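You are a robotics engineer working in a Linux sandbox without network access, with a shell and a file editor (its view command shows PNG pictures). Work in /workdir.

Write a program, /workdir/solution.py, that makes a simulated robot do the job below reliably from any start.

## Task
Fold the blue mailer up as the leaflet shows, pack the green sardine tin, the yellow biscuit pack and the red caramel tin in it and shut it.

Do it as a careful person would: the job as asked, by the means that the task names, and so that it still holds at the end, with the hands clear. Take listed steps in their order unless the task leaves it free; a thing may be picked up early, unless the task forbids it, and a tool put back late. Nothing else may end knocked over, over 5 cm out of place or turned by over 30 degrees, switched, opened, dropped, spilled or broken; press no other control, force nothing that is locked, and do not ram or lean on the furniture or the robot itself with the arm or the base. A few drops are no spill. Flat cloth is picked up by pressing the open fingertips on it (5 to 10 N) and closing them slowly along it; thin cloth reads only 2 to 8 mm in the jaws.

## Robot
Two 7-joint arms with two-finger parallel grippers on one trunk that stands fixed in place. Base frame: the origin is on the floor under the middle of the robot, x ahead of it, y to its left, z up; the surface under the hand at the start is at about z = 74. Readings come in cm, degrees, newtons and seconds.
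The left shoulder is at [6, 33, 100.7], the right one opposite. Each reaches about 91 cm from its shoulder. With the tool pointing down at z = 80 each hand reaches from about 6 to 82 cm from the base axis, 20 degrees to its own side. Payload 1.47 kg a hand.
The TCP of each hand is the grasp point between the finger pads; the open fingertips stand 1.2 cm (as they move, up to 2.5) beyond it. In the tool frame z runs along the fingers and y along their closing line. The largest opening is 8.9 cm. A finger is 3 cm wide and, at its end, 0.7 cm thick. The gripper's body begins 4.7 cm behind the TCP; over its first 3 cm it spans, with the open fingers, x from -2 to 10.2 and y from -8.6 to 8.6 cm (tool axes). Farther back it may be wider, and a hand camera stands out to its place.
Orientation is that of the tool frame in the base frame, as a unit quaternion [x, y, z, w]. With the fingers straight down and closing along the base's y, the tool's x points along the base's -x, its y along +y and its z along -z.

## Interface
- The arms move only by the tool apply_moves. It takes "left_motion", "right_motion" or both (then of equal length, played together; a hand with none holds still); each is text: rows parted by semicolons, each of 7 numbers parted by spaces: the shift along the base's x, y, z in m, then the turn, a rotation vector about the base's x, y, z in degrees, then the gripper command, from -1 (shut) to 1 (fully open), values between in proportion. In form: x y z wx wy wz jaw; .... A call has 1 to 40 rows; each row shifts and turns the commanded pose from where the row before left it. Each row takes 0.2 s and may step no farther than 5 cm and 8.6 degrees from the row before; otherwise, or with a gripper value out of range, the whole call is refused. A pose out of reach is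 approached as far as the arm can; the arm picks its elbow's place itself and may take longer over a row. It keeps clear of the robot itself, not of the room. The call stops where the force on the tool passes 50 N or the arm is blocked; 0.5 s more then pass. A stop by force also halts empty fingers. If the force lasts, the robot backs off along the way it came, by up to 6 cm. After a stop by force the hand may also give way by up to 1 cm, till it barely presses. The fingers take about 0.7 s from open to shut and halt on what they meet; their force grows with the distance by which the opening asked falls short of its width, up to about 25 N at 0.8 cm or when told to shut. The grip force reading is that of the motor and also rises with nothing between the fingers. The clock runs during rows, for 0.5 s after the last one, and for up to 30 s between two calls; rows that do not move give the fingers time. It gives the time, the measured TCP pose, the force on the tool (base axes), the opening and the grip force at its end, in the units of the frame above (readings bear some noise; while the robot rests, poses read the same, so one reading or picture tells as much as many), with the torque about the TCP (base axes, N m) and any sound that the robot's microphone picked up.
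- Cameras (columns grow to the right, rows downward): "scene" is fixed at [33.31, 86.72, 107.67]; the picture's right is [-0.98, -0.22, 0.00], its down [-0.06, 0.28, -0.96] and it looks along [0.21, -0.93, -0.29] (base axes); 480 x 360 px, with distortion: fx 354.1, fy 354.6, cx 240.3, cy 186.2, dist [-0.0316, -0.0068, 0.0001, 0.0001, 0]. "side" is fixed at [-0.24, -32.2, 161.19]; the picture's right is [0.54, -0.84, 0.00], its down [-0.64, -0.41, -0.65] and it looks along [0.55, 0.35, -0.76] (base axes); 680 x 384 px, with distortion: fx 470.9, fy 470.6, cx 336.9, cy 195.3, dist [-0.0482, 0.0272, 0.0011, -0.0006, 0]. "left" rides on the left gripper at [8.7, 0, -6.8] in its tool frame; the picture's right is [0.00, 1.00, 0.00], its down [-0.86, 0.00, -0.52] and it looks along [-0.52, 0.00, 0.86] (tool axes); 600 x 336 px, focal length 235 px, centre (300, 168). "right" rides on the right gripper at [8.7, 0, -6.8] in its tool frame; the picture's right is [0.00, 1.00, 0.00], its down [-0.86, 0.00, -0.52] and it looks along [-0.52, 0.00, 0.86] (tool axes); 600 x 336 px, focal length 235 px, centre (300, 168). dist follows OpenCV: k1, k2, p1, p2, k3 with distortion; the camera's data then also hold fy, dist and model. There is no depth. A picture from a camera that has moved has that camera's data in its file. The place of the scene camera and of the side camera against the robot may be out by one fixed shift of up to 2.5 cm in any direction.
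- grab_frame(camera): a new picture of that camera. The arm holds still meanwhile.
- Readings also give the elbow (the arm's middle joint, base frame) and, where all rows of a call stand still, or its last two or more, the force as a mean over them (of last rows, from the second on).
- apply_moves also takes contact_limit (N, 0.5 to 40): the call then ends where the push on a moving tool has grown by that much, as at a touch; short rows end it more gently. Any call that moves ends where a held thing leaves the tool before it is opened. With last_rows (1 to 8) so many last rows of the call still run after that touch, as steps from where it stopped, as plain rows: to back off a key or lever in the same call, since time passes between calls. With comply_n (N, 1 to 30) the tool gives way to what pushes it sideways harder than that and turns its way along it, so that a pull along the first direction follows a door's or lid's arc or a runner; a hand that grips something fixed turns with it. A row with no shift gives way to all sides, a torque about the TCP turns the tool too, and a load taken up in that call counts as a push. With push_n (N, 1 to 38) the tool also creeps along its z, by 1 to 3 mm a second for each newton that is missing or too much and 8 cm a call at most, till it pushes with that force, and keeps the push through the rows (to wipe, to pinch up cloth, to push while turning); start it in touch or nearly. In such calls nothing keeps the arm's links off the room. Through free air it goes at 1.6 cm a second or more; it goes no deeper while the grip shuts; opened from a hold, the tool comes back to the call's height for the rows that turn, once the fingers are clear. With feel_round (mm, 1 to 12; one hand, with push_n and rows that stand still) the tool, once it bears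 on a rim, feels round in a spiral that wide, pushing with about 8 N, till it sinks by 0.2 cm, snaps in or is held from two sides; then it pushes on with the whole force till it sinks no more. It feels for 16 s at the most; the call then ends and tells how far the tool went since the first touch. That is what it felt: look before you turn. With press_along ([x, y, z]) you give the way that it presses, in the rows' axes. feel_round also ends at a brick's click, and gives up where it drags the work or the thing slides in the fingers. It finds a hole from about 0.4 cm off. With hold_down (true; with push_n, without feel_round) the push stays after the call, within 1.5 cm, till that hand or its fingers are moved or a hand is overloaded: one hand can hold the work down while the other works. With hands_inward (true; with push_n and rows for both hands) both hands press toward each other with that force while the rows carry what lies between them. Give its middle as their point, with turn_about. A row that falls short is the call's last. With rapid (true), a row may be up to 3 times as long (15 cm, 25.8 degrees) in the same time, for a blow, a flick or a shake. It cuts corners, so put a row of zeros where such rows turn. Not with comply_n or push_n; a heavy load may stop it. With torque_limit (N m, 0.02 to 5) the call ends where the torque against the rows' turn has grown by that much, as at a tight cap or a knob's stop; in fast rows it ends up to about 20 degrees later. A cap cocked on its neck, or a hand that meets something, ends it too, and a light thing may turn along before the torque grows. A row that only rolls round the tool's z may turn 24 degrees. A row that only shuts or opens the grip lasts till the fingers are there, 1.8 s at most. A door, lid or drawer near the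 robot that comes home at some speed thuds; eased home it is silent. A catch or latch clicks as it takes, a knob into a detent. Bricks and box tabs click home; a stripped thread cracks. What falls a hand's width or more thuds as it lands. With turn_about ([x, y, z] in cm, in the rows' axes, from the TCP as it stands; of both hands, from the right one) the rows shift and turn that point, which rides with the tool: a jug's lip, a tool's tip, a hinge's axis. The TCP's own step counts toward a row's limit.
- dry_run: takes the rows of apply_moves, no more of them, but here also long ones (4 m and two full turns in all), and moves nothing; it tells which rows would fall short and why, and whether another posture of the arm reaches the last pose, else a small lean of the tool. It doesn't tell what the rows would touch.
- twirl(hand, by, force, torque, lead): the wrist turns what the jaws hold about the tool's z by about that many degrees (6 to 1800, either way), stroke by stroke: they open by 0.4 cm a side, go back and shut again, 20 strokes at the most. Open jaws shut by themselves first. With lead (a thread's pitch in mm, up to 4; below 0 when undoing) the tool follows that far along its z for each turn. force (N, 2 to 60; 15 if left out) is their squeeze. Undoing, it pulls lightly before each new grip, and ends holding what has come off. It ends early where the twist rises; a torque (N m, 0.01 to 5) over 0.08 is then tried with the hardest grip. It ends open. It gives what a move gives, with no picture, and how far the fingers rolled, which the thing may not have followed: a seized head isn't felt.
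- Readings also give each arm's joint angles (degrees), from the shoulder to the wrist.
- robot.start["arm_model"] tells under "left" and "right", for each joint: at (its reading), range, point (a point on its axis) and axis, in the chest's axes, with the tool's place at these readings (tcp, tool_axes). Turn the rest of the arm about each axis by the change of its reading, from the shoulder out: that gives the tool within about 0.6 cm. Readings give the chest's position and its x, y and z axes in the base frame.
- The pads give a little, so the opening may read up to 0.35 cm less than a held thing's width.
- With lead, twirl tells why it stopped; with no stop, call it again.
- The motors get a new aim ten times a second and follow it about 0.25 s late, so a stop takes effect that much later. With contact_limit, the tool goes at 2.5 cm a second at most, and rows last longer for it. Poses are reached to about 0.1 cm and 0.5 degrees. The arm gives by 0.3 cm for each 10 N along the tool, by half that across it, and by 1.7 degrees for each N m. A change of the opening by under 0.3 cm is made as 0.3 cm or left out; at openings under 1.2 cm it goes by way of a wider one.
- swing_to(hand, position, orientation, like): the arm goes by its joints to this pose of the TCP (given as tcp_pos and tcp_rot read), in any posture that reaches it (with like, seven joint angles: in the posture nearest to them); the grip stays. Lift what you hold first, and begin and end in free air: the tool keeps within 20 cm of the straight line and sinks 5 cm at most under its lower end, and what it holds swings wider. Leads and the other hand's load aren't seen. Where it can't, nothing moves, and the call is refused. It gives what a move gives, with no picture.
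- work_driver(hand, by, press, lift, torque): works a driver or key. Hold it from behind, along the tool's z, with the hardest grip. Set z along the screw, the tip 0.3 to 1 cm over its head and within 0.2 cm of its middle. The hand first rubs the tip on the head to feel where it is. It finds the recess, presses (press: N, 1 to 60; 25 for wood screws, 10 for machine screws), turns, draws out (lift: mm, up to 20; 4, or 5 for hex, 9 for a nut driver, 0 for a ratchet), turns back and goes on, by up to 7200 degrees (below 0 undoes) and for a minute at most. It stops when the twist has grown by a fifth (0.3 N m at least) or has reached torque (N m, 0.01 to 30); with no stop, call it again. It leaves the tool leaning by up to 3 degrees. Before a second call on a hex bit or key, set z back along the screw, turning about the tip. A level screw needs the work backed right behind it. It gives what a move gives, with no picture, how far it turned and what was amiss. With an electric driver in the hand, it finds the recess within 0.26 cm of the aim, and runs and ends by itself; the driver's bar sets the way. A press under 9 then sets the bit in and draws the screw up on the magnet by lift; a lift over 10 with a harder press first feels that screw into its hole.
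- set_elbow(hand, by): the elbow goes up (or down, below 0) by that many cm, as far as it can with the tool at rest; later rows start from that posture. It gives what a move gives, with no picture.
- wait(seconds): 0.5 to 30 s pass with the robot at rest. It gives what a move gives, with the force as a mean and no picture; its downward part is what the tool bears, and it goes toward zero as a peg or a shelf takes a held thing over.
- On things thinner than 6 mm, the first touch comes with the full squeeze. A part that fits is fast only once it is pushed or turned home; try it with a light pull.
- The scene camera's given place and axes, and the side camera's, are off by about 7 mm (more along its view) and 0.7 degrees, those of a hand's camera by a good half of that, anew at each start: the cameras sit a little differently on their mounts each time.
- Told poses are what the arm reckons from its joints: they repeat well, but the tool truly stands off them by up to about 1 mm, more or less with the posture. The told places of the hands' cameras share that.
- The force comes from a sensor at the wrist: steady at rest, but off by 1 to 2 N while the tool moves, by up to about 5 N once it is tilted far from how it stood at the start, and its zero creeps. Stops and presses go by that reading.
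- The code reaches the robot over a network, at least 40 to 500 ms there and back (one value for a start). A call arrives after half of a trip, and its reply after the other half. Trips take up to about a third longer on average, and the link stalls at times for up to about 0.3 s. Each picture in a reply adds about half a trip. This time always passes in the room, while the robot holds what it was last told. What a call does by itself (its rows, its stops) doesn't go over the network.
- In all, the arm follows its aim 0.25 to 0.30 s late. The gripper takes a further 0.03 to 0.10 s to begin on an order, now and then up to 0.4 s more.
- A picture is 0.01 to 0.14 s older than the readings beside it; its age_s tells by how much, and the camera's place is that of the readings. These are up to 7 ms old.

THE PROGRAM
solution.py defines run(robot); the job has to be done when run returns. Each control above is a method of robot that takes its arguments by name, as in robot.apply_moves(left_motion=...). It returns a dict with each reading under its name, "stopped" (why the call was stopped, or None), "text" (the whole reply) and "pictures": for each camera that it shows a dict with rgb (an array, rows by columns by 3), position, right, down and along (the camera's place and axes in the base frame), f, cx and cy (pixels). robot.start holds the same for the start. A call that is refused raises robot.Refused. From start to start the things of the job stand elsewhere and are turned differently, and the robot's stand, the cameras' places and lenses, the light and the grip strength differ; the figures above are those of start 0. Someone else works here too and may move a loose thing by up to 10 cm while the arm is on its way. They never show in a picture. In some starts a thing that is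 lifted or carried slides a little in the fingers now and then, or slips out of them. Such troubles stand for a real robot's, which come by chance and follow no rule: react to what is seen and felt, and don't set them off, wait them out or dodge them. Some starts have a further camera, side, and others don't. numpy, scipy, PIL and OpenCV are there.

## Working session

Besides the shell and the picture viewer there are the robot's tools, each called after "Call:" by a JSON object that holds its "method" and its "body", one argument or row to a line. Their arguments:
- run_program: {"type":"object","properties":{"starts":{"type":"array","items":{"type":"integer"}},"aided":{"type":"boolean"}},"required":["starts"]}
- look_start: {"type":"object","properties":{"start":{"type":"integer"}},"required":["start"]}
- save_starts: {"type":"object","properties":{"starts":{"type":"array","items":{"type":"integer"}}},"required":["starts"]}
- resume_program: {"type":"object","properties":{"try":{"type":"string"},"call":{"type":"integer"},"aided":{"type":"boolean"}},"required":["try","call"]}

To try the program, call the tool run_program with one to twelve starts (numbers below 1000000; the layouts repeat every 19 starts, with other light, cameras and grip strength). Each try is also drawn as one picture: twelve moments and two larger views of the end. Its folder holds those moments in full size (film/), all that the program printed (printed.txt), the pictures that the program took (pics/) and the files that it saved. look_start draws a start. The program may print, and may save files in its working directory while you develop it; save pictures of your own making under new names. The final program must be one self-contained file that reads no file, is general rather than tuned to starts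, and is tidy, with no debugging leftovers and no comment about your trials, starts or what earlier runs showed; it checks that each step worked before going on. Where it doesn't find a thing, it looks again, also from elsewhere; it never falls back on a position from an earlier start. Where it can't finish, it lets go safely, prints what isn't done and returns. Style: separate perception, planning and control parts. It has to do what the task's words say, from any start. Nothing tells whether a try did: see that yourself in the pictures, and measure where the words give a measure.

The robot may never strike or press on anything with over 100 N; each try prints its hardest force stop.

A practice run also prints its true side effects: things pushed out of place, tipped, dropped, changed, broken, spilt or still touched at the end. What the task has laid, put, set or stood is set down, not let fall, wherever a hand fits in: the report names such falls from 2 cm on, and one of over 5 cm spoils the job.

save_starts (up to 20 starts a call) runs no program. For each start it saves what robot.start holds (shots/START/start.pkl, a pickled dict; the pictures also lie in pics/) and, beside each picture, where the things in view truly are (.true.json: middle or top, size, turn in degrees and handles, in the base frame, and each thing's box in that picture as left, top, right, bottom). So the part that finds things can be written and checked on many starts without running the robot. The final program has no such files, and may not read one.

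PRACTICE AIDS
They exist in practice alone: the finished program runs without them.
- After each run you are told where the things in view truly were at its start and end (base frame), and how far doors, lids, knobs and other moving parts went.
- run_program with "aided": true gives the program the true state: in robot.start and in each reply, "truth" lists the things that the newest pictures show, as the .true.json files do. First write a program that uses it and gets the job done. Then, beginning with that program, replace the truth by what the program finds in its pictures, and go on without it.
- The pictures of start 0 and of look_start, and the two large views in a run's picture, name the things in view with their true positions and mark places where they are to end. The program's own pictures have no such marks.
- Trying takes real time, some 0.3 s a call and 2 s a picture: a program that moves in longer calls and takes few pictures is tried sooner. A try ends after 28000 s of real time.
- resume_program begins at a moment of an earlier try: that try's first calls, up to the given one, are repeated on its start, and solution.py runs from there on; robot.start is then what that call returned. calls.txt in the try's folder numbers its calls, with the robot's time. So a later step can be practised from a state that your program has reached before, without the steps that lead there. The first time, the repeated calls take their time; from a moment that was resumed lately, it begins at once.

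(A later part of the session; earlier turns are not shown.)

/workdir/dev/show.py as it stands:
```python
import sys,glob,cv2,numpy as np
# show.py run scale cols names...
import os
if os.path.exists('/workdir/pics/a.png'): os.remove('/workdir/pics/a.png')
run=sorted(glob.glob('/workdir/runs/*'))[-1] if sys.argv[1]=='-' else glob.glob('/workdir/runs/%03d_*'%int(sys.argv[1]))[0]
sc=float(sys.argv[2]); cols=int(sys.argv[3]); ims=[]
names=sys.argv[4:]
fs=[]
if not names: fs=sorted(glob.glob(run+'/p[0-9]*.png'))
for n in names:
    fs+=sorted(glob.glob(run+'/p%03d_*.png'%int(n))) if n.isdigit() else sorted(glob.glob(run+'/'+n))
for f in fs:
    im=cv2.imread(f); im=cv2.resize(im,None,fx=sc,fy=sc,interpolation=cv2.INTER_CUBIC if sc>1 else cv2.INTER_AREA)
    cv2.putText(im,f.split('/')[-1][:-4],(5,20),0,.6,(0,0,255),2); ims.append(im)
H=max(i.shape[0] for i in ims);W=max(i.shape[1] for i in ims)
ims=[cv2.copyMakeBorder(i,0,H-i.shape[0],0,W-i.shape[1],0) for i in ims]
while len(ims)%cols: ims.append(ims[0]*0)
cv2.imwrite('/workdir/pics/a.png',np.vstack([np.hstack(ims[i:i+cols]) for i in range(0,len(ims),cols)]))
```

```bash
cd /workdir; for r in 030 032 035 043 048 049; do echo == $r; cat runs/${r}_*/log.txt | sed 's/the force on the tool changed by as much as was asked; the commanded pose now lies on the row.s line, as far along as the tool got/TOUCH/; s/  */ /g; s/ e([^)]*)//; s/ box=([^)]*) y-[0-9]* t[0-9]*//' | cut -c1-200 ; done
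```

```text
== 030
#5 swing r [38, 41, 9, 90, 38, 27, 18] 
#6 go t=12 r:(.0,.0,1.5) f(-.3,-.0,.2) | 
#9 ease t=18 r:(-.0,.0,.3) f(-2.5,3.4,27.6) | 
#11 = (53.90,21.30,74.00)
#13 swing l [7, -6, -1, 148, 0, 35, 90] 
#24 off t=43 l:(-6.6,-10.2,4.0) f(-.1,-.3,-.2) r:f(1,3,28) | F=4 
 pry F z0 0.03 give 1.11 0:-0 A13.8 N-5.7 4:4 A8.3 N0.9 8:7 A11.7 N2.3 12:11 A9.4 N3.1 16:13 A10.9 N4.5 20:16 A10.9 N4.9 25:21 A10.9 N5.2 30:4 A0.3 N0.5
#26 = F=4 (54.12,21.16,74.00)
#38 off t=62 l:(-6.5,-9.8,4.5) f(-.4,.0,.1) r:f(2,2,29) | F=13 
 pry F z0 0.01 give 1.03 0:4 A14.4 N-7.5 4:7 A9.5 N0.3 8:12 A9.8 N1.2 12:14 A12.0 N1.8 16:18 A10.2 N2.8 20:22 A10.8 N3.3 25:26 A10.3 N3.7 30:32 A10.4 N3.4 35:35 A11.3 N3.5
#40 = F=13 (54.22,21.12,74.00)
#42 sweep t=70 l:(-6.6,-7.5,4.7) f(.6,-3.6,.2) r:f(1,3,28) | F=67 
#43 grip t=73 l:(-6.6,-8.3,4.6) f(.2,-2.8,-.1) r:f(1,3,28) | F=70 
#45 swing r [18, -27, 0, 137, 0, 70, 19] 
#47 over t=82 l:(-6.7,-3.7,3.9) f(-.3,-.8,2.0) | F=128 
#50 open t=88 l:(-6.6,-7.5,4.9) f(-.3,-.1,-.2) | F=69 
#52 over t=92 l:(-6.6,-3.7,4.0) f(-.0,-1.2,5.3) | F=128 
#55 open t=128 l:(-6.6,-7.5,4.8) f(-.4,-.2,.3) | F=76 
#57 over t=132 l:(-6.6,-3.1,3.4) f(-.9,.2,1.6) | F=135 lfe=-1 rfe=-1 
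#60 open t=139 l:(-6.6,-7.5,4.9) f(-.3,.1,.3) | F=79 lfe=-1 rfe=-1 
#62 up t=171 l:(-6.5,-7.5,11.8) f(-.4,-.2,.1) | F=79 lfe=-1 rfe=-1 
#64 = F=79 lfe=-1 rfe=-1 (54.26,21.12,74.00)
== 032
#47 = F=68 (54.40,21.12,74.00)
#49 carry t=83 l:(-6.5,-6.7,5.0) f(.9,.3,1.1) | F=90 
#50 over t=86 l:(-6.5,-3.1,3.4) f(.4,-.5,3.7) | F=138 lfe=-2 rfe=-2 
#53 open t=107 l:(-6.5,-7.3,5.0) f(-.1,-.2,.2) | F=82 lfe=-1 rfe=-1 
#55 swing l [-5, 26, -1, 81, 0, 72, -78] 
#58 = lfe=-1 (43.98,24.83,74.00)
#60 swing r [49, 31, 3, 99, 26, 32, -58] 
#61 go t=120 r:(3.0,.0,1.5) f(-.1,-.4,.3) | F=82 lfe=-1 rfe=-1 
#64 ease t=126 r:(3.0,.1,.7) f(-1.2,-.3,19.0) | F=82 lfe=-1 rfe=-1 
#66 = F=82 lfe=-1 rfe=-1 (44.04,24.94,74.00)
#68 swing l [-3, 33, 0, 85, 1, 65, -75] 
#81 off t=155 l:(-11.0,18.5,12.6) f(-.1,.1,.5) r:f(-0,-1,21) | F=82 B=7 rfe=-1 L=-2 lw=1 
 pry B z0 0.00 give 0.67 0:0 A5.0 N0.4 3:2 A5.4 N1.0 6:4 A4.7 N0.8 10:7 A4.8 N1.2 14:9 A4.5 N0.7 18:12 A4.6 N1.2 23:15 A4.6 N1.7 28:20 A4.6 N1.7 34:25 A4.7 N2.0 40:31 A4.7 N1.7
#83 = F=82 B=7 rfe=-1 L=-2 lw=1 (44.02,24.92,74.00)
#84 under^ t=160 l:(-10.9,25.9,4.3) f(-.0,-.1,.3) r:f(-0,-1,20) | F=82 B=7 rfe=-1 L=-2 lw=1 ['left hand out of reach, approached as far as the arm can: row 7 (row 7: the arm is stretched; short by 0.8
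HALT
== 035
 margin left -19.8 [-41. 68. 27. 55. 23. 85. -32.]
1 [1. 0. 0.] [-41. 68. 27. 55. 23. 85. -32.]
-1 [-1. -0. 0.] [-28. 66. -0. 54. 46. 92. 140.]
#85 = F=82 B=13 lfe=-1 rfe=-1 L=-2 lw=1 (43.88,24.82,74.00)
#87 swing l [-28, 55, -3, 50, 48, 104, 150] 
#89 in t=172 l:(-8.9,23.3,4.7) f(-5.7,3.1,1.0) r:f(3,-3,21) | F=82 B=15 lfe=-1 rfe=-1 L=-2 lw=1 
#90 sweep t=176 l:(-11.0,7.7,16.6) f(.0,1.3,.7) r:f(3,-1,19) | F=82 B=82 rfe=-1 L=6 lw=7 
#91 back t=179 l:(-9.9,19.1,11.2) f(-.7,.0,-.2) r:f(3,-2,20) | F=82 B=35 lfe=-1 rfe=-1 L=1 lw=2 
#93 swing r [44, 14, -1, 114, 0, 52, 133] 
#94 go t=187 r:(22.5,.0,1.5) f(.3,.4,.3) | B=34 rfe=-1 L=1 lw=2 
#97 ease t=193 r:(22.5,-.0,.1) f(-.2,-1.0,25.5) | B=34 rfe=-1 L=1 lw=2 
#99 = B=34 rfe=-1 L=1 lw=2 (43.89,24.51,74.00)
#100 over t=199 l:(-10.9,-6.1,10.7) f(-.1,1.3,.9) r:f(0,-1,26) | lfe=-1 rfe=-1 L=6 lw=3 
#102 back t=218 l:(-11.0,8.8,16.5) f(-.1,.3,.2) r:f(0,-2,26) | B=79 rfe=-1 L=1 lw=2 
#103 out t=220 l:(-23.9,8.8,16.5) f(-.2,-.1,.4) r:f(1,-2,26) | B=75 rfe=-1 lw=2 
#105 = F=82 B=75 rfe=-1 lw=2 (43.86,24.50,74.00)
== 043
#137 = F=91 B=70 lfe=-1 rfe=81 rbe=79 (45.27,26.94,74.00)
#139 swing r [46, 16, 3, 122, -1, 41, -116] 
#151 off t=306 r:(20.5,-.0,7.7) f(.3,.1,.1) l:f(-4,-2,9) | F=90 B=70 lfe=-1 rfe=81 rbe=79 rt=-1 ri=18 
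 pry ri z0 -0.09 give 0.90 0:0 A7.3 N-1.2 6:3 A6.0 N0.3 13:6 A8.7 N1.2 20:10 A7.5 N1.2 28:13 A8.4 N2.3 37:21 A8.4 N2.2 47:32 A9.4 N2.1 58:44 A5.9 N2.2
#153 in t=311 r:(20.8,-.0,4.3) f(-.0,-.3,.4) l:f(-2,-2,10) | F=90 B=70 lfe=-1 rfe=81 rbe=79 ro=5 rt=4 ri=26 
#154 lift t=317 r:(7.8,.1,12.1) f(1.1,.3,1.8) l:f(0,-2,12) | F=90 lfe=-1 rfe=89 rbe=84 ro=76 rt=9 ri=35 
#155 up t=319 r:(18.0,.1,18.0) f(-.4,.1,.4) l:f(-0,-2,12) | F=90 B=69 lfe=-1 rfe=85 rbe=79 rt=1 ri=19 
#157 swing r [44, -1, 12, 118, 0, 62, 162] 
#161 pinch t=333 r:(6.0,-6.5,4.6) f(3.3,2.6,2.0) l:f(1,-2,10) | F=90 B=69 lfe=-1 rfe=85 rbe=79 ro=32 rt=1 ri=19 
#162 bear t=335 r:(6.0,-6.5,4.6) f(7.7,1.4,11.1) l:f(-2,-2,9) | F=90 B=69 lfe=-1 rfe=85 rbe=79 ro=32 rt=1 ri=19 
#164 up t=339 l:(-6.1,-6.7,9.7) f(-.1,-.0,-.1) r:f(4,1,12) | F=90 B=69 lfe=-1 rfe=84 rbe=79 ro=32 rt=1 ri=19 
#166 = F=90 B=69 lfe=-1 rfe=84 rbe=79 ro=31 rt=1 ri=19 lw=12 (45.40,27.32,74.00)
#168 swing l [-30, 24, -12, 112, 31, 94, 110] 
#170 ear t=349 l:(-7.6,-2.3,1.7) f(-.6,.7,-.5) r:f(1,1,10) | F=90 B=69 lfe=140 rfe=84 rbe=79 ro=31 rt=1 ri=19 
#172 out t=355 l:(-15.0,-2.1,2.0) f(.0,.3,-.3) r:f(3,1,11) | F=90 B=69 lfe=80 rfe=84 rbe=79 ro=31 rt=1 ri=19 
#174 ear t=362 l:(-7.6,2.8,1.7) f(-.9,.2,.5) r:f(3,0,9) | F=90 B=74 lfe=79 rfe=85 lbe=141 rbe=79 ro=31 rt=1 lw=12 
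#176 out t=368 l:(-15.0,2.0,2.0) f(.4,.6,.3) r:f(1,0,8) | F=90 lfe=79 rfe=85 lbe=80 rbe=79 ro=31 rt=1 ri=19 lw=12 
#178 = F=90 lfe=79 rfe=85 lbe=80 rbe=79 ro=31 rt=1 lw=12 (45.31,27.32,74.00)
#180 swing l [-16, 16, -5, 124, 2, 41, 143] 
#192 off t=392 l:(-20.4,-.0,7.7) f(.1,.4,-.2) r:f(1,0,7) | F=90 lfe=79 rfe=85 lbe=80 rbe=79 lt=-1 li=19 ro=31 rt=1 lw=12 
 pry li z0 0.03 give 1.12 0:1 A6.9 N-0.5 6:4 A6.9 N0.1 13:8 A6.8 N0.2 20:11 A6.7 N0.8 28:15 A8.1 N1.1 37:23 A7.4 N0.9 47:33 A7.7 N1.4 58:46 A8.1 N1.3
#194 in t=397 l:(-20.8,-.0,4.2) f(-.5,-.0,-.2) r:f(4,0,11) | F=90 lfe=79 rfe=85 lbe=80 rbe=79 lo=5 lt=4 li=27 ro=31 rt=1 ri=19 
#195 lift t=402 l:(-7.7,-.0,12.1) f(-.4,.5,1.8) r:f(1,-0,9) | F=89 lfe=88 rfe=82 lbe=82 rbe=79 lo=71 lt=12 li=44 ro=24 lw=12 
#196 up t=404 l:(-18.0,-.1,18.0) f(.1,.0,-.3) r:f(2,-0,9) | F=89 B=71 lfe=84 rfe=82 rbe=79 lt=1 li=22 ro=24 rt=1 ri=19 lw=12 
#198 = F=90 B=71 lfe=84 rfe=82 lbe=80 rbe=79 lo=30 lt=1 li=22 ro=24 rt=1 ri=19 lw=12 (45.26,27.28,74.00)
#200 swing l [-7, 4, 1, 131, 0, 45, 70] 
#202 touch t=413 l:(-10.9,2.2,7.9) f(-.0,.4,.4) r:f(0,-0,10) | F=90 B=72 lfe=84 rfe=83 lbe=80 rbe=79 lo=30 li=22 ro=24 rt=1 lw=12 
#203 drag t=416 l:(-10.9,.2,7.3) f(1.3,.9,5.4) r:f(0,0,9) | F=90 B=86 lfe=84 rfe=83 lbe=79 rbe=79 lo=30 li=22 ro=24 rt=1 L=-6 lw=7 
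#204 bear t=418 l:(-11.0,.3,7.3) f(3.7,-1.6,14.5) r:f(1,0,10) | F=90 B=86 lfe=84 rfe=83 lbe=79 rbe=79 lo=28 li=22 ro=23 rt=1 L=-7 lw=6 
#206 up t=422 r:(6.4,-6.6,9.5) f(.0,.0,-.2) l:f(1,-1,14) | F=90 B=87 lfe=84 rfe=84 lbe=78 rbe=79 lo=26 li=22 ro=23 rt=1 L=-7 lw=6 
#208 = F=90 B=87 lfe=84 rfe=84 lbe=78 rbe=79 lo=26 lt=1 li=22 L=-7 lw=6 (45.24,27.31,74.00)
#210 swing r [39, 5, 9, 115, -1, 60, -117] 
#212 behind t=436 r:(25.1,-.0,7.1) f(-.5,-.5,.1) l:f(1,-1,14) | F=90 B=87 lfe=84 lbe=78 lo=24 lt=1 li=22 ro=23 rt=1 ri=19 lw=5 
#213 sweep t=440 r:(11.6,.0,9.4) f(.3,-.5,1.5) l:f(2,-1,15) | lfe=84 rfe=90 lbe=78 rbe=90 lo=23 lt=1 ro=90 rt=9 ri=35 lw=4 
#214 fold t=442 r:(8.8,.0,6.8) f(1.4,-.5,2.4) l:f(2,-1,15) | lfe=84 rfe=90 lbe=78 rbe=90 lo=22 lt=1 li=22 ro=90 rt=20 ri=68 lw=4 
#215 roll t=444 r:(8.6,-.0,5.3) f(-.3,.2,2.0) l:f(2,-1,15) | lfe=84 rfe=90 lbe=78 rbe=90 lo=22 lt=1 li=22 ro=89 rt=20 ri=98 lw=4 
#216 roll t=446 r:(9.5,.0,4.2) f(-.0,.5,2.1) l:f(2,-2,15) | lfe=84 rfe=90 lbe=78 rbe=90 lo=22 lt=1 li=22 ro=89 rt=18 ri=128 lw=4 
#217 roll t=448 r:(9.9,.0,3.9) f(-.8,.2,5.9) l:f(2,-1,14) | lfe=84 rfe=90 lbe=78 rbe=90 lo=22 lt=1 li=22 ro=90 rt=26 ri=134 lw=4 
#218 pinch t=451 r:(10.4,.0,3.5) f(.1,1.1,4.7) l:f(2,-2,15) | lfe=84 rfe=90 lbe=78 rbe=90 lo=22 lt=1 li=22 ro=90 rt=51 ri=126 lw=4 
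#221 up t=456 r:(10.5,-.0,17.6) f(.4,.4,-.1) l:f(0,-1,14) | F=90 B=88 lfe=84 lbe=78 lo=21 lt=1 li=22 rt=28 ri=75 L=-8 lw=4 
#223 = F=90 B=88 lfe=85 lbe=78 lo=21 lt=1 li=22 rt=28 ri=75 L=-8 lw=4 (45.31,27.36,74.00)
== 048
#221 snug t=456 r:(10.6,.0,.8) f(-.5,-.1,3.3) l:f(2,-1,14) | F=90 B=88 lfe=84 rfe=90 lbe=78 lo=21 lt=1 li=22 ro=90 rt=58 ri=121 lw=4 
1.0 5.7
#222 down t=457 r:(10.6,.0,.8) f(2.1,-1.0,9.7) l:f(2,-1,14) | F=90 B=88 lfe=84 rfe=90 lbe=78 lo=21 lt=1 li=22 ro=90 rt=60 ri=120 lw=4 
77.27 0.97 4.4
#223 down t=459 r:(10.6,.0,.7) f(5.0,-1.9,14.4) l:f(2,-2,16) | F=90 B=88 lfe=84 rfe=90 lbe=78 lo=21 lt=1 li=22 ro=90 rt=61 ri=119 lw=4 
77.23 0.92 5.1
#224 down t=460 r:(10.6,.0,.7) f(7.8,-2.7,19.0) l:f(2,-1,16) | F=90 B=88 lfe=84 rfe=90 lbe=78 lo=21 lt=1 li=22 ro=90 rt=64 ri=116 lw=4 
77.18 0.92 5.0
#225 down t=461 r:(10.5,.0,.6) f(8.8,-3.0,21.1) l:f(1,-1,16) | F=90 B=88 lfe=84 rfe=90 lbe=78 lo=21 lt=1 li=22 ro=90 rt=77 ri=103 lw=4 
77.08 0.97 6.2
#226 down t=463 r:(10.6,.0,.6) f(1.5,-1.0,4.1) l:f(2,-2,16) | F=90 B=88 lfe=85 rfe=90 lbe=78 lo=21 lt=1 li=22 ro=90 rt=80 ri=100 lw=4 ['heard: click, click', 'stopped in row 2 (right hand): the held t
77.07 0.97 4.9
#229 up t=469 r:(10.6,.0,17.5) f(.5,-.2,.2) l:f(2,-1,14) | F=91 B=88 lfe=85 lbe=78 lo=21 lt=1 li=22 rt=79 ri=100 L=-9 lw=4 
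#231 = F=91 B=88 lfe=85 lbe=78 lo=21 lt=1 li=22 rt=79 ri=100 L=-9 lw=4 (45.31,27.41,74.00)
== 049
#228 = F=90 B=88 lfe=85 rfe=90 lbe=78 lo=21 lt=1 li=22 ro=90 rt=80 ri=100 lw=4 (45.32,27.38,74.00)
#230 hold t=468 r:(10.5,.1,4.1) f(3.3,.0,2.5) l:f(1,-1,14) | F=91 B=88 lfe=85 rfe=90 lbe=78 lo=21 lt=1 li=22 ro=90 rt=79 ri=101 lw=4 
#231 bear t=470 r:(10.5,.1,4.1) f(6.6,-.2,9.8) l:f(1,-1,14) | F=91 B=88 lfe=85 rfe=90 lbe=78 lo=21 lt=1 li=22 ro=90 rt=79 ri=101 lw=4 
#232 up t=472 l:(-14.8,-3.2,16.3) f(.3,-.1,-.5) r:f(3,-0,9) | F=91 B=88 lfe=85 rfe=90 lbe=79 lt=1 li=22 ro=90 rt=79 ri=101 L=-1 lw=10 
#234 = F=91 B=88 lfe=85 rfe=90 lbe=79 rbe=90 lt=1 li=22 ro=90 rt=79 ri=101 L=-1 lw=10 (45.43,27.69,74.00)
#236 swing l [-16, 6, -7, 113, 1, 61, 142] 
#238 behind t=482 l:(-25.0,.0,7.1) f(.0,.2,-.2) r:f(3,-0,10) | F=91 B=88 rfe=90 rbe=90 lo=22 lt=1 li=22 ro=90 rt=79 ri=101 L=-1 lw=10 
#239 sweep t=486 l:(-11.5,.0,9.4) f(-.2,.1,1.2) r:f(2,-0,9) | F=89 lfe=89 rfe=90 lbe=89 rbe=90 lo=88 lt=9 li=41 ro=90 rt=79 ri=101 lw=10 
#240 fold t=488 l:(-8.8,.0,6.8) f(-.6,-.1,1.1) r:f(4,-1,10) | F=89 lfe=90 rfe=90 lbe=90 rbe=90 lo=90 lt=16 li=75 ro=90 rt=79 ri=101 lw=10 
#241 roll t=490 l:(-8.6,-.0,5.3) f(-.1,.2,.9) r:f(4,-1,10) | F=89 lfe=89 rfe=90 lbe=89 rbe=90 lo=85 lt=14 li=106 ro=90 rt=79 ri=101 lw=10 
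#242 roll t=492 l:(-9.5,.1,4.2) f(-.9,.9,1.8) r:f(3,-1,10) | B=87 lfe=90 rfe=90 lbe=90 rbe=90 lo=90 lt=12 li=135 ro=90 rt=79 ri=101 lw=10 
#243 roll t=493 l:(-10.0,.1,3.7) f(2.9,-.8,8.3) r:f(3,-0,10) | B=87 lfe=90 rfe=90 lbe=90 rbe=90 lo=90 lt=30 li=132 ro=90 rt=79 ri=101 lw=10 
#244 down t=495 l:(-10.2,.0,1.6) f(-.5,.6,.0) r:f(1,-0,10) | F=89 B=87 lfe=90 rfe=90 lbe=90 rbe=90 lo=90 lt=47 li=125 ro=90 rt=79 ri=101 ['stopped in row 5 (left hand): the held thing left the tool; t
#245 snug t=497 l:(-10.5,-.0,1.6) f(-3.8,.0,-.5) r:f(2,-0,11) | F=89 B=87 lfe=90 rfe=90 lbe=90 rbe=90 lo=90 lt=54 li=123 ro=90 rt=79 ri=101 
#246 press t=499 l:(-10.5,.2,1.1) f(-2.6,-1.0,5.5) r:f(2,-0,10) | F=89 B=87 lfe=90 rfe=90 lbe=90 rbe=90 lo=90 lt=58 li=121 ro=90 rt=79 ri=101 
#247 press t=500 l:(-10.5,.2,.9) f(-2.4,-2.6,9.4) r:f(2,0,10) | F=89 B=87 lfe=90 rfe=90 lbe=90 rbe=90 lo=90 lt=59 li=120 ro=90 rt=79 ri=101 
#248 press t=502 l:(-10.5,.2,.9) f(-2.6,-3.2,13.9) r:f(2,-0,10) | F=89 B=87 lfe=90 rfe=90 lbe=90 rbe=90 lo=90 lt=61 li=119 ro=90 rt=79 ri=101 
#249 press t=503 l:(-10.6,.2,.7) f(-1.6,-4.9,17.6) r:f(1,0,10) | F=89 B=87 lfe=90 rfe=90 lbe=90 rbe=90 lo=90 lt=77 li=103 ro=90 rt=79 ri=101 
#250 press t=504 l:(-10.6,.2,.7) f(-.8,-7.1,23.3) r:f(1,0,10) | F=89 B=88 lfe=90 rfe=90 lbe=90 rbe=90 lo=90 lt=80 li=100 ro=90 rt=79 ri=101 ['heard: click, click']
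#252 up t=510 l:(-10.3,-.0,17.6) f(.1,-.1,-.8) r:f(2,0,10) | F=89 B=89 rfe=90 rbe=90 lt=79 li=100 ro=90 rt=79 ri=101 L=-1 lw=10 
#254 = F=89 B=89 rfe=90 rbe=90 lt=79 li=100 ro=90 rt=79 ri=101 L=-1 lw=10 (45.43,27.74,74.00)
```

```bash
cd /workdir; ls runs/053_start7/*.png | xargs -n1 basename | tr '\n' ' '; python3 dev/show.py 53 0.9 3 'p*_right.png'
```

```text
film.png p270_side.png p271_scene.png p274_side.png p275_scene.png p281_side.png p282_scene.png p284_right.png p288_right.png p291_right.png p301_right.png p305_right.png p308_right.png p318_right.png p322_right.png p325_right.png p339_right.png p340_side.png p341_scene.png 
```

View /workdir/pics/a.png

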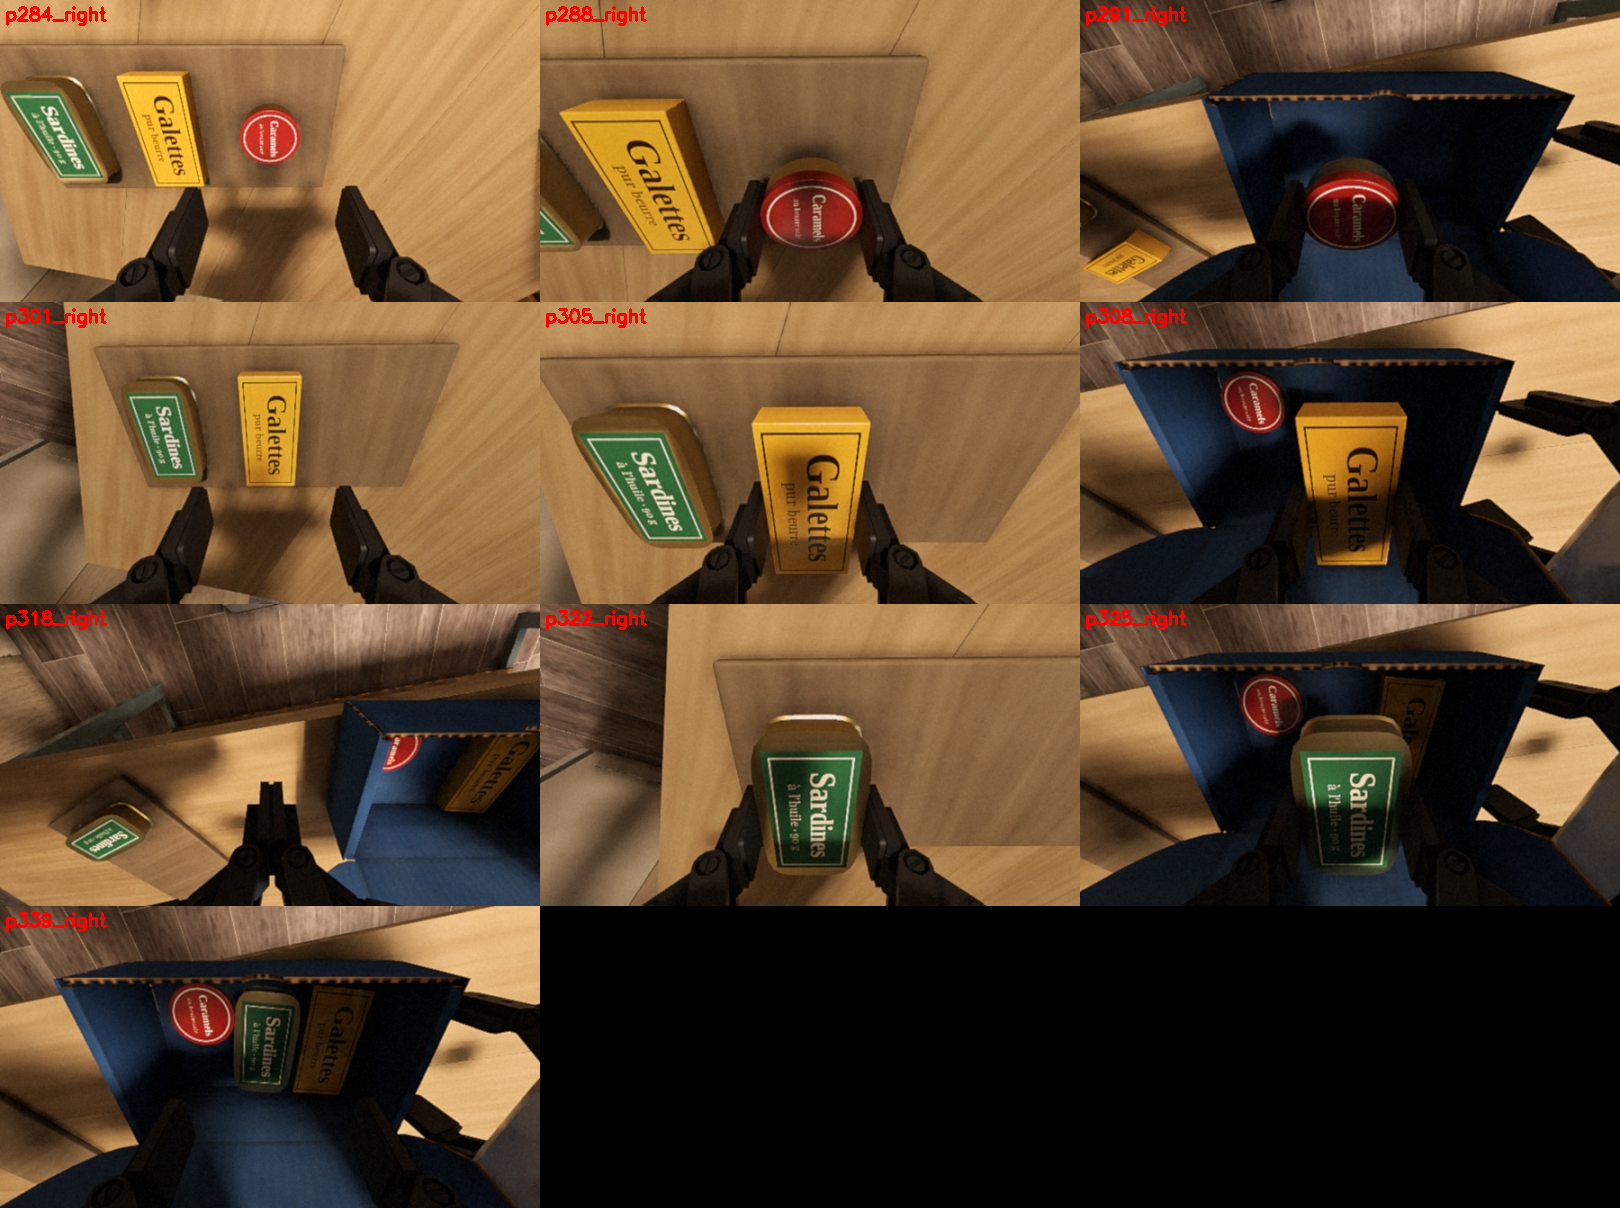

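```bash
cd /workdir; cat > dev/data.py <<'E'
import pickle, json, glob, cv2, numpy as np
def shot(s):
    d=pickle.load(open(f'/workdir/shots/{s}/start.pkl','rb')); T={}
    for c in d['pictures']:
        T.update({t['name']:t for t in json.load(open(f'/workdir/shots/{s}/pics/000_{c}.true.json'))['things']})
    return d,T
def runpic(f):
    c=pickle.load(open(f[:-4]+'.pkl','rb')); c['rgb']=cv2.imread(f[:-4]+'.png')[...,::-1]
    return c,c.get('truth')
E
python3 - <<'E'
import sys; sys.path.insert(0,'dev')
from data import *
def proj(c,P):
    d=np.array(P)-c['position']; z=d@c['along']; return np.c_[c['cx']+c['f']*(d@c['right'])/z, c['cy']+c['f']*(d@c['down'])/z]
def med(c,cen,yaw,a,b,z):
    e=np.exp(1j*np.radians(yaw)); g=(np.linspace(-a,a,15)[:,None]+1j*np.linspace(-b,b,9)).ravel()*e
    uv=proj(c,np.c_[cen[0]+g.real,cen[1]+g.imag,np.full(len(g),z)]).round().astype(int)
    ok=(uv[:,0]>0)&(uv[:,0]<600)&(uv[:,1]>0)&(uv[:,1]<336)
    return np.median(c['rgb'][uv[ok,1],uv[ok,0]],0).astype(int).tolist() if ok.mean()>.7 else None
for s in range(19):
    d,T=shot(s); c=d['pictures']['right']; o=[]
    for n,a,b in (('green sardine tin',4,1.8),('yellow biscuit pack',5,2),('red caramel tin',1.7,1.7)):
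        t=T[n]; o.append(med(c,t['centre'],t['yaw'],a,b,77))
    m=T['blue mailer']; cl=d['pictures']['left']
    print(s,o,'wood',np.median(c['rgb'][:200].reshape(-1,3),0).astype(int).tolist(),[np.round(T[n]['centre'][:2]).astype(int).tolist() for n in ('green sardine tin','yellow biscuit pack','red caramel tin')],T['yellow biscuit pack']['yaw'])
print(T['green sardine tin'],T['blue mailer back wall'],T['blue mailer'],T['blue mailer inside'])
print(d['arm_model']['left']['range'])
E
```

```text
0 [[124, 167, 112], [254, 231, 87], [175, 58, 40]] wood [143, 125, 82] [[56, -40], [53, -31], [49, -23]] 23.0
1 [[101, 128, 90], [212, 173, 48], None] wood [132, 106, 74] [[56, -10], [46, -11], [37, -12]] 99.0
2 [[157, 161, 109], [255, 213, 58], [219, 88, 65]] wood [153, 119, 89] [[31, -26], [41, -24], [50, -22]] -79.0
3 [[105, 124, 82], [254, 200, 62], [194, 47, 34]] wood [155, 118, 84] [[62, -34], [53, -30], [45, -26]] 64.0
4 [None, [224, 187, 60], [173, 55, 41]] wood [120, 105, 80] [[35, -43], [43, -37], [50, -32]] -53.0
5 [[111, 141, 102], [247, 198, 58], [200, 56, 44]] wood [125, 120, 87] [[52, -31], [47, -23], [42, -15]] 31.0
6 [[46, 71, 41], [182, 121, 30], [146, 34, 25]] wood [106, 108, 71] [[45, -3], [51, -11], [56, -18]] -144.0
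7 [[84, 95, 59], [184, 126, 33], [182, 67, 52]] wood [117, 104, 71] [[47, -22], [56, -18], [64, -15]] -68.0
8 [[72, 87, 49], [216, 166, 48], [169, 48, 36]] wood [114, 105, 71] [[59, -21], [53, -28], [47, -34]] 138.0
9 [[136, 143, 100], [250, 193, 61], [210, 71, 52]] wood [146, 119, 91] [[65, -26], [58, -32], [50, -38]] 127.0
10 [[94, 110, 67], [243, 169, 44], [177, 35, 23]] wood [123, 96, 68] [[36, -12], [35, -22], [35, -31]] 176.0
11 [None, None, [148, 30, 20]] wood [162, 115, 81] [[39, -20], [45, -28], [51, -35]] -140.0
12 [[74, 89, 56], [189, 131, 49], [112, 29, 20]] wood [120, 110, 76] [[49, -28], [50, -18], [51, -9]] -6.0
13 [[106, 115, 81], [228, 186, 57], [185, 51, 39]] wood [126, 116, 83] [[55, -26], [47, -31], [39, -35]] 120.0
14 [[107, 123, 77], [224, 175, 50], [161, 52, 37]] wood [103, 110, 81] [[36, -16], [45, -18], [55, -20]] -101.0
15 [None, [249, 203, 65], [178, 75, 60]] wood [126, 122, 93] [[32, -13], [41, -16], [50, -18]] -103.0
16 [[67, 109, 71], [255, 215, 67], [195, 54, 43]] wood [138, 122, 95] [[63, -33], [54, -37], [46, -41]] 114.0
17 [[76, 106, 64], [199, 147, 51], [178, 74, 55]] wood [123, 105, 77] [[38, -14], [46, -18], [55, -22]] -113.0
18 [[125, 138, 94], [217, 165, 45], [173, 63, 49]] wood [116, 109, 81] [[42, -8], [48, -15], [55, -22]] -135.0
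{'name': 'green sardine tin', 'centre': [41.5, -8.1, 76.0], 'size': [10.2, 5.6, 2.0], 'yaw': -135.0, 'tilt': 0, 'foot_top_z': [75.0, 77.0], 'box': [375, 272, 404, 325]} {'name': 'blue mailer back wall', 'centre': [51.9, 15.3, 74.1], 'moves': 'turns', 'axis': [-0.45, -0.89, 0.0], 'pivot': [48.5, 16.9, 74.1], 'now': -0.0, 'shut_open': [90.0, 0.0], 'box': [328, 169, 380, 245]} {'name': 'blue mailer', 'centre': [42.6, 19.9, 74.1], 'size': [21.6, 13.3, 0.3], 'yaw': -117.0, 'tilt': 0, 'foot_top_z': [74.0, 74.3], 'box': [275, 174, 349, 258]} {'name': 'blue mailer inside', 'top': [42.9, 19.8, 74.3], 'size': [17.2, 10.6], 'yaw': -117.0}
[[-175.0, 175.0], [-116.0, 118.0], [-175.0, 175.0], [-3.0, 181.0], [-175.0, 175.0], [-95.0, 178.0], [-175.0, 175.0]]
```

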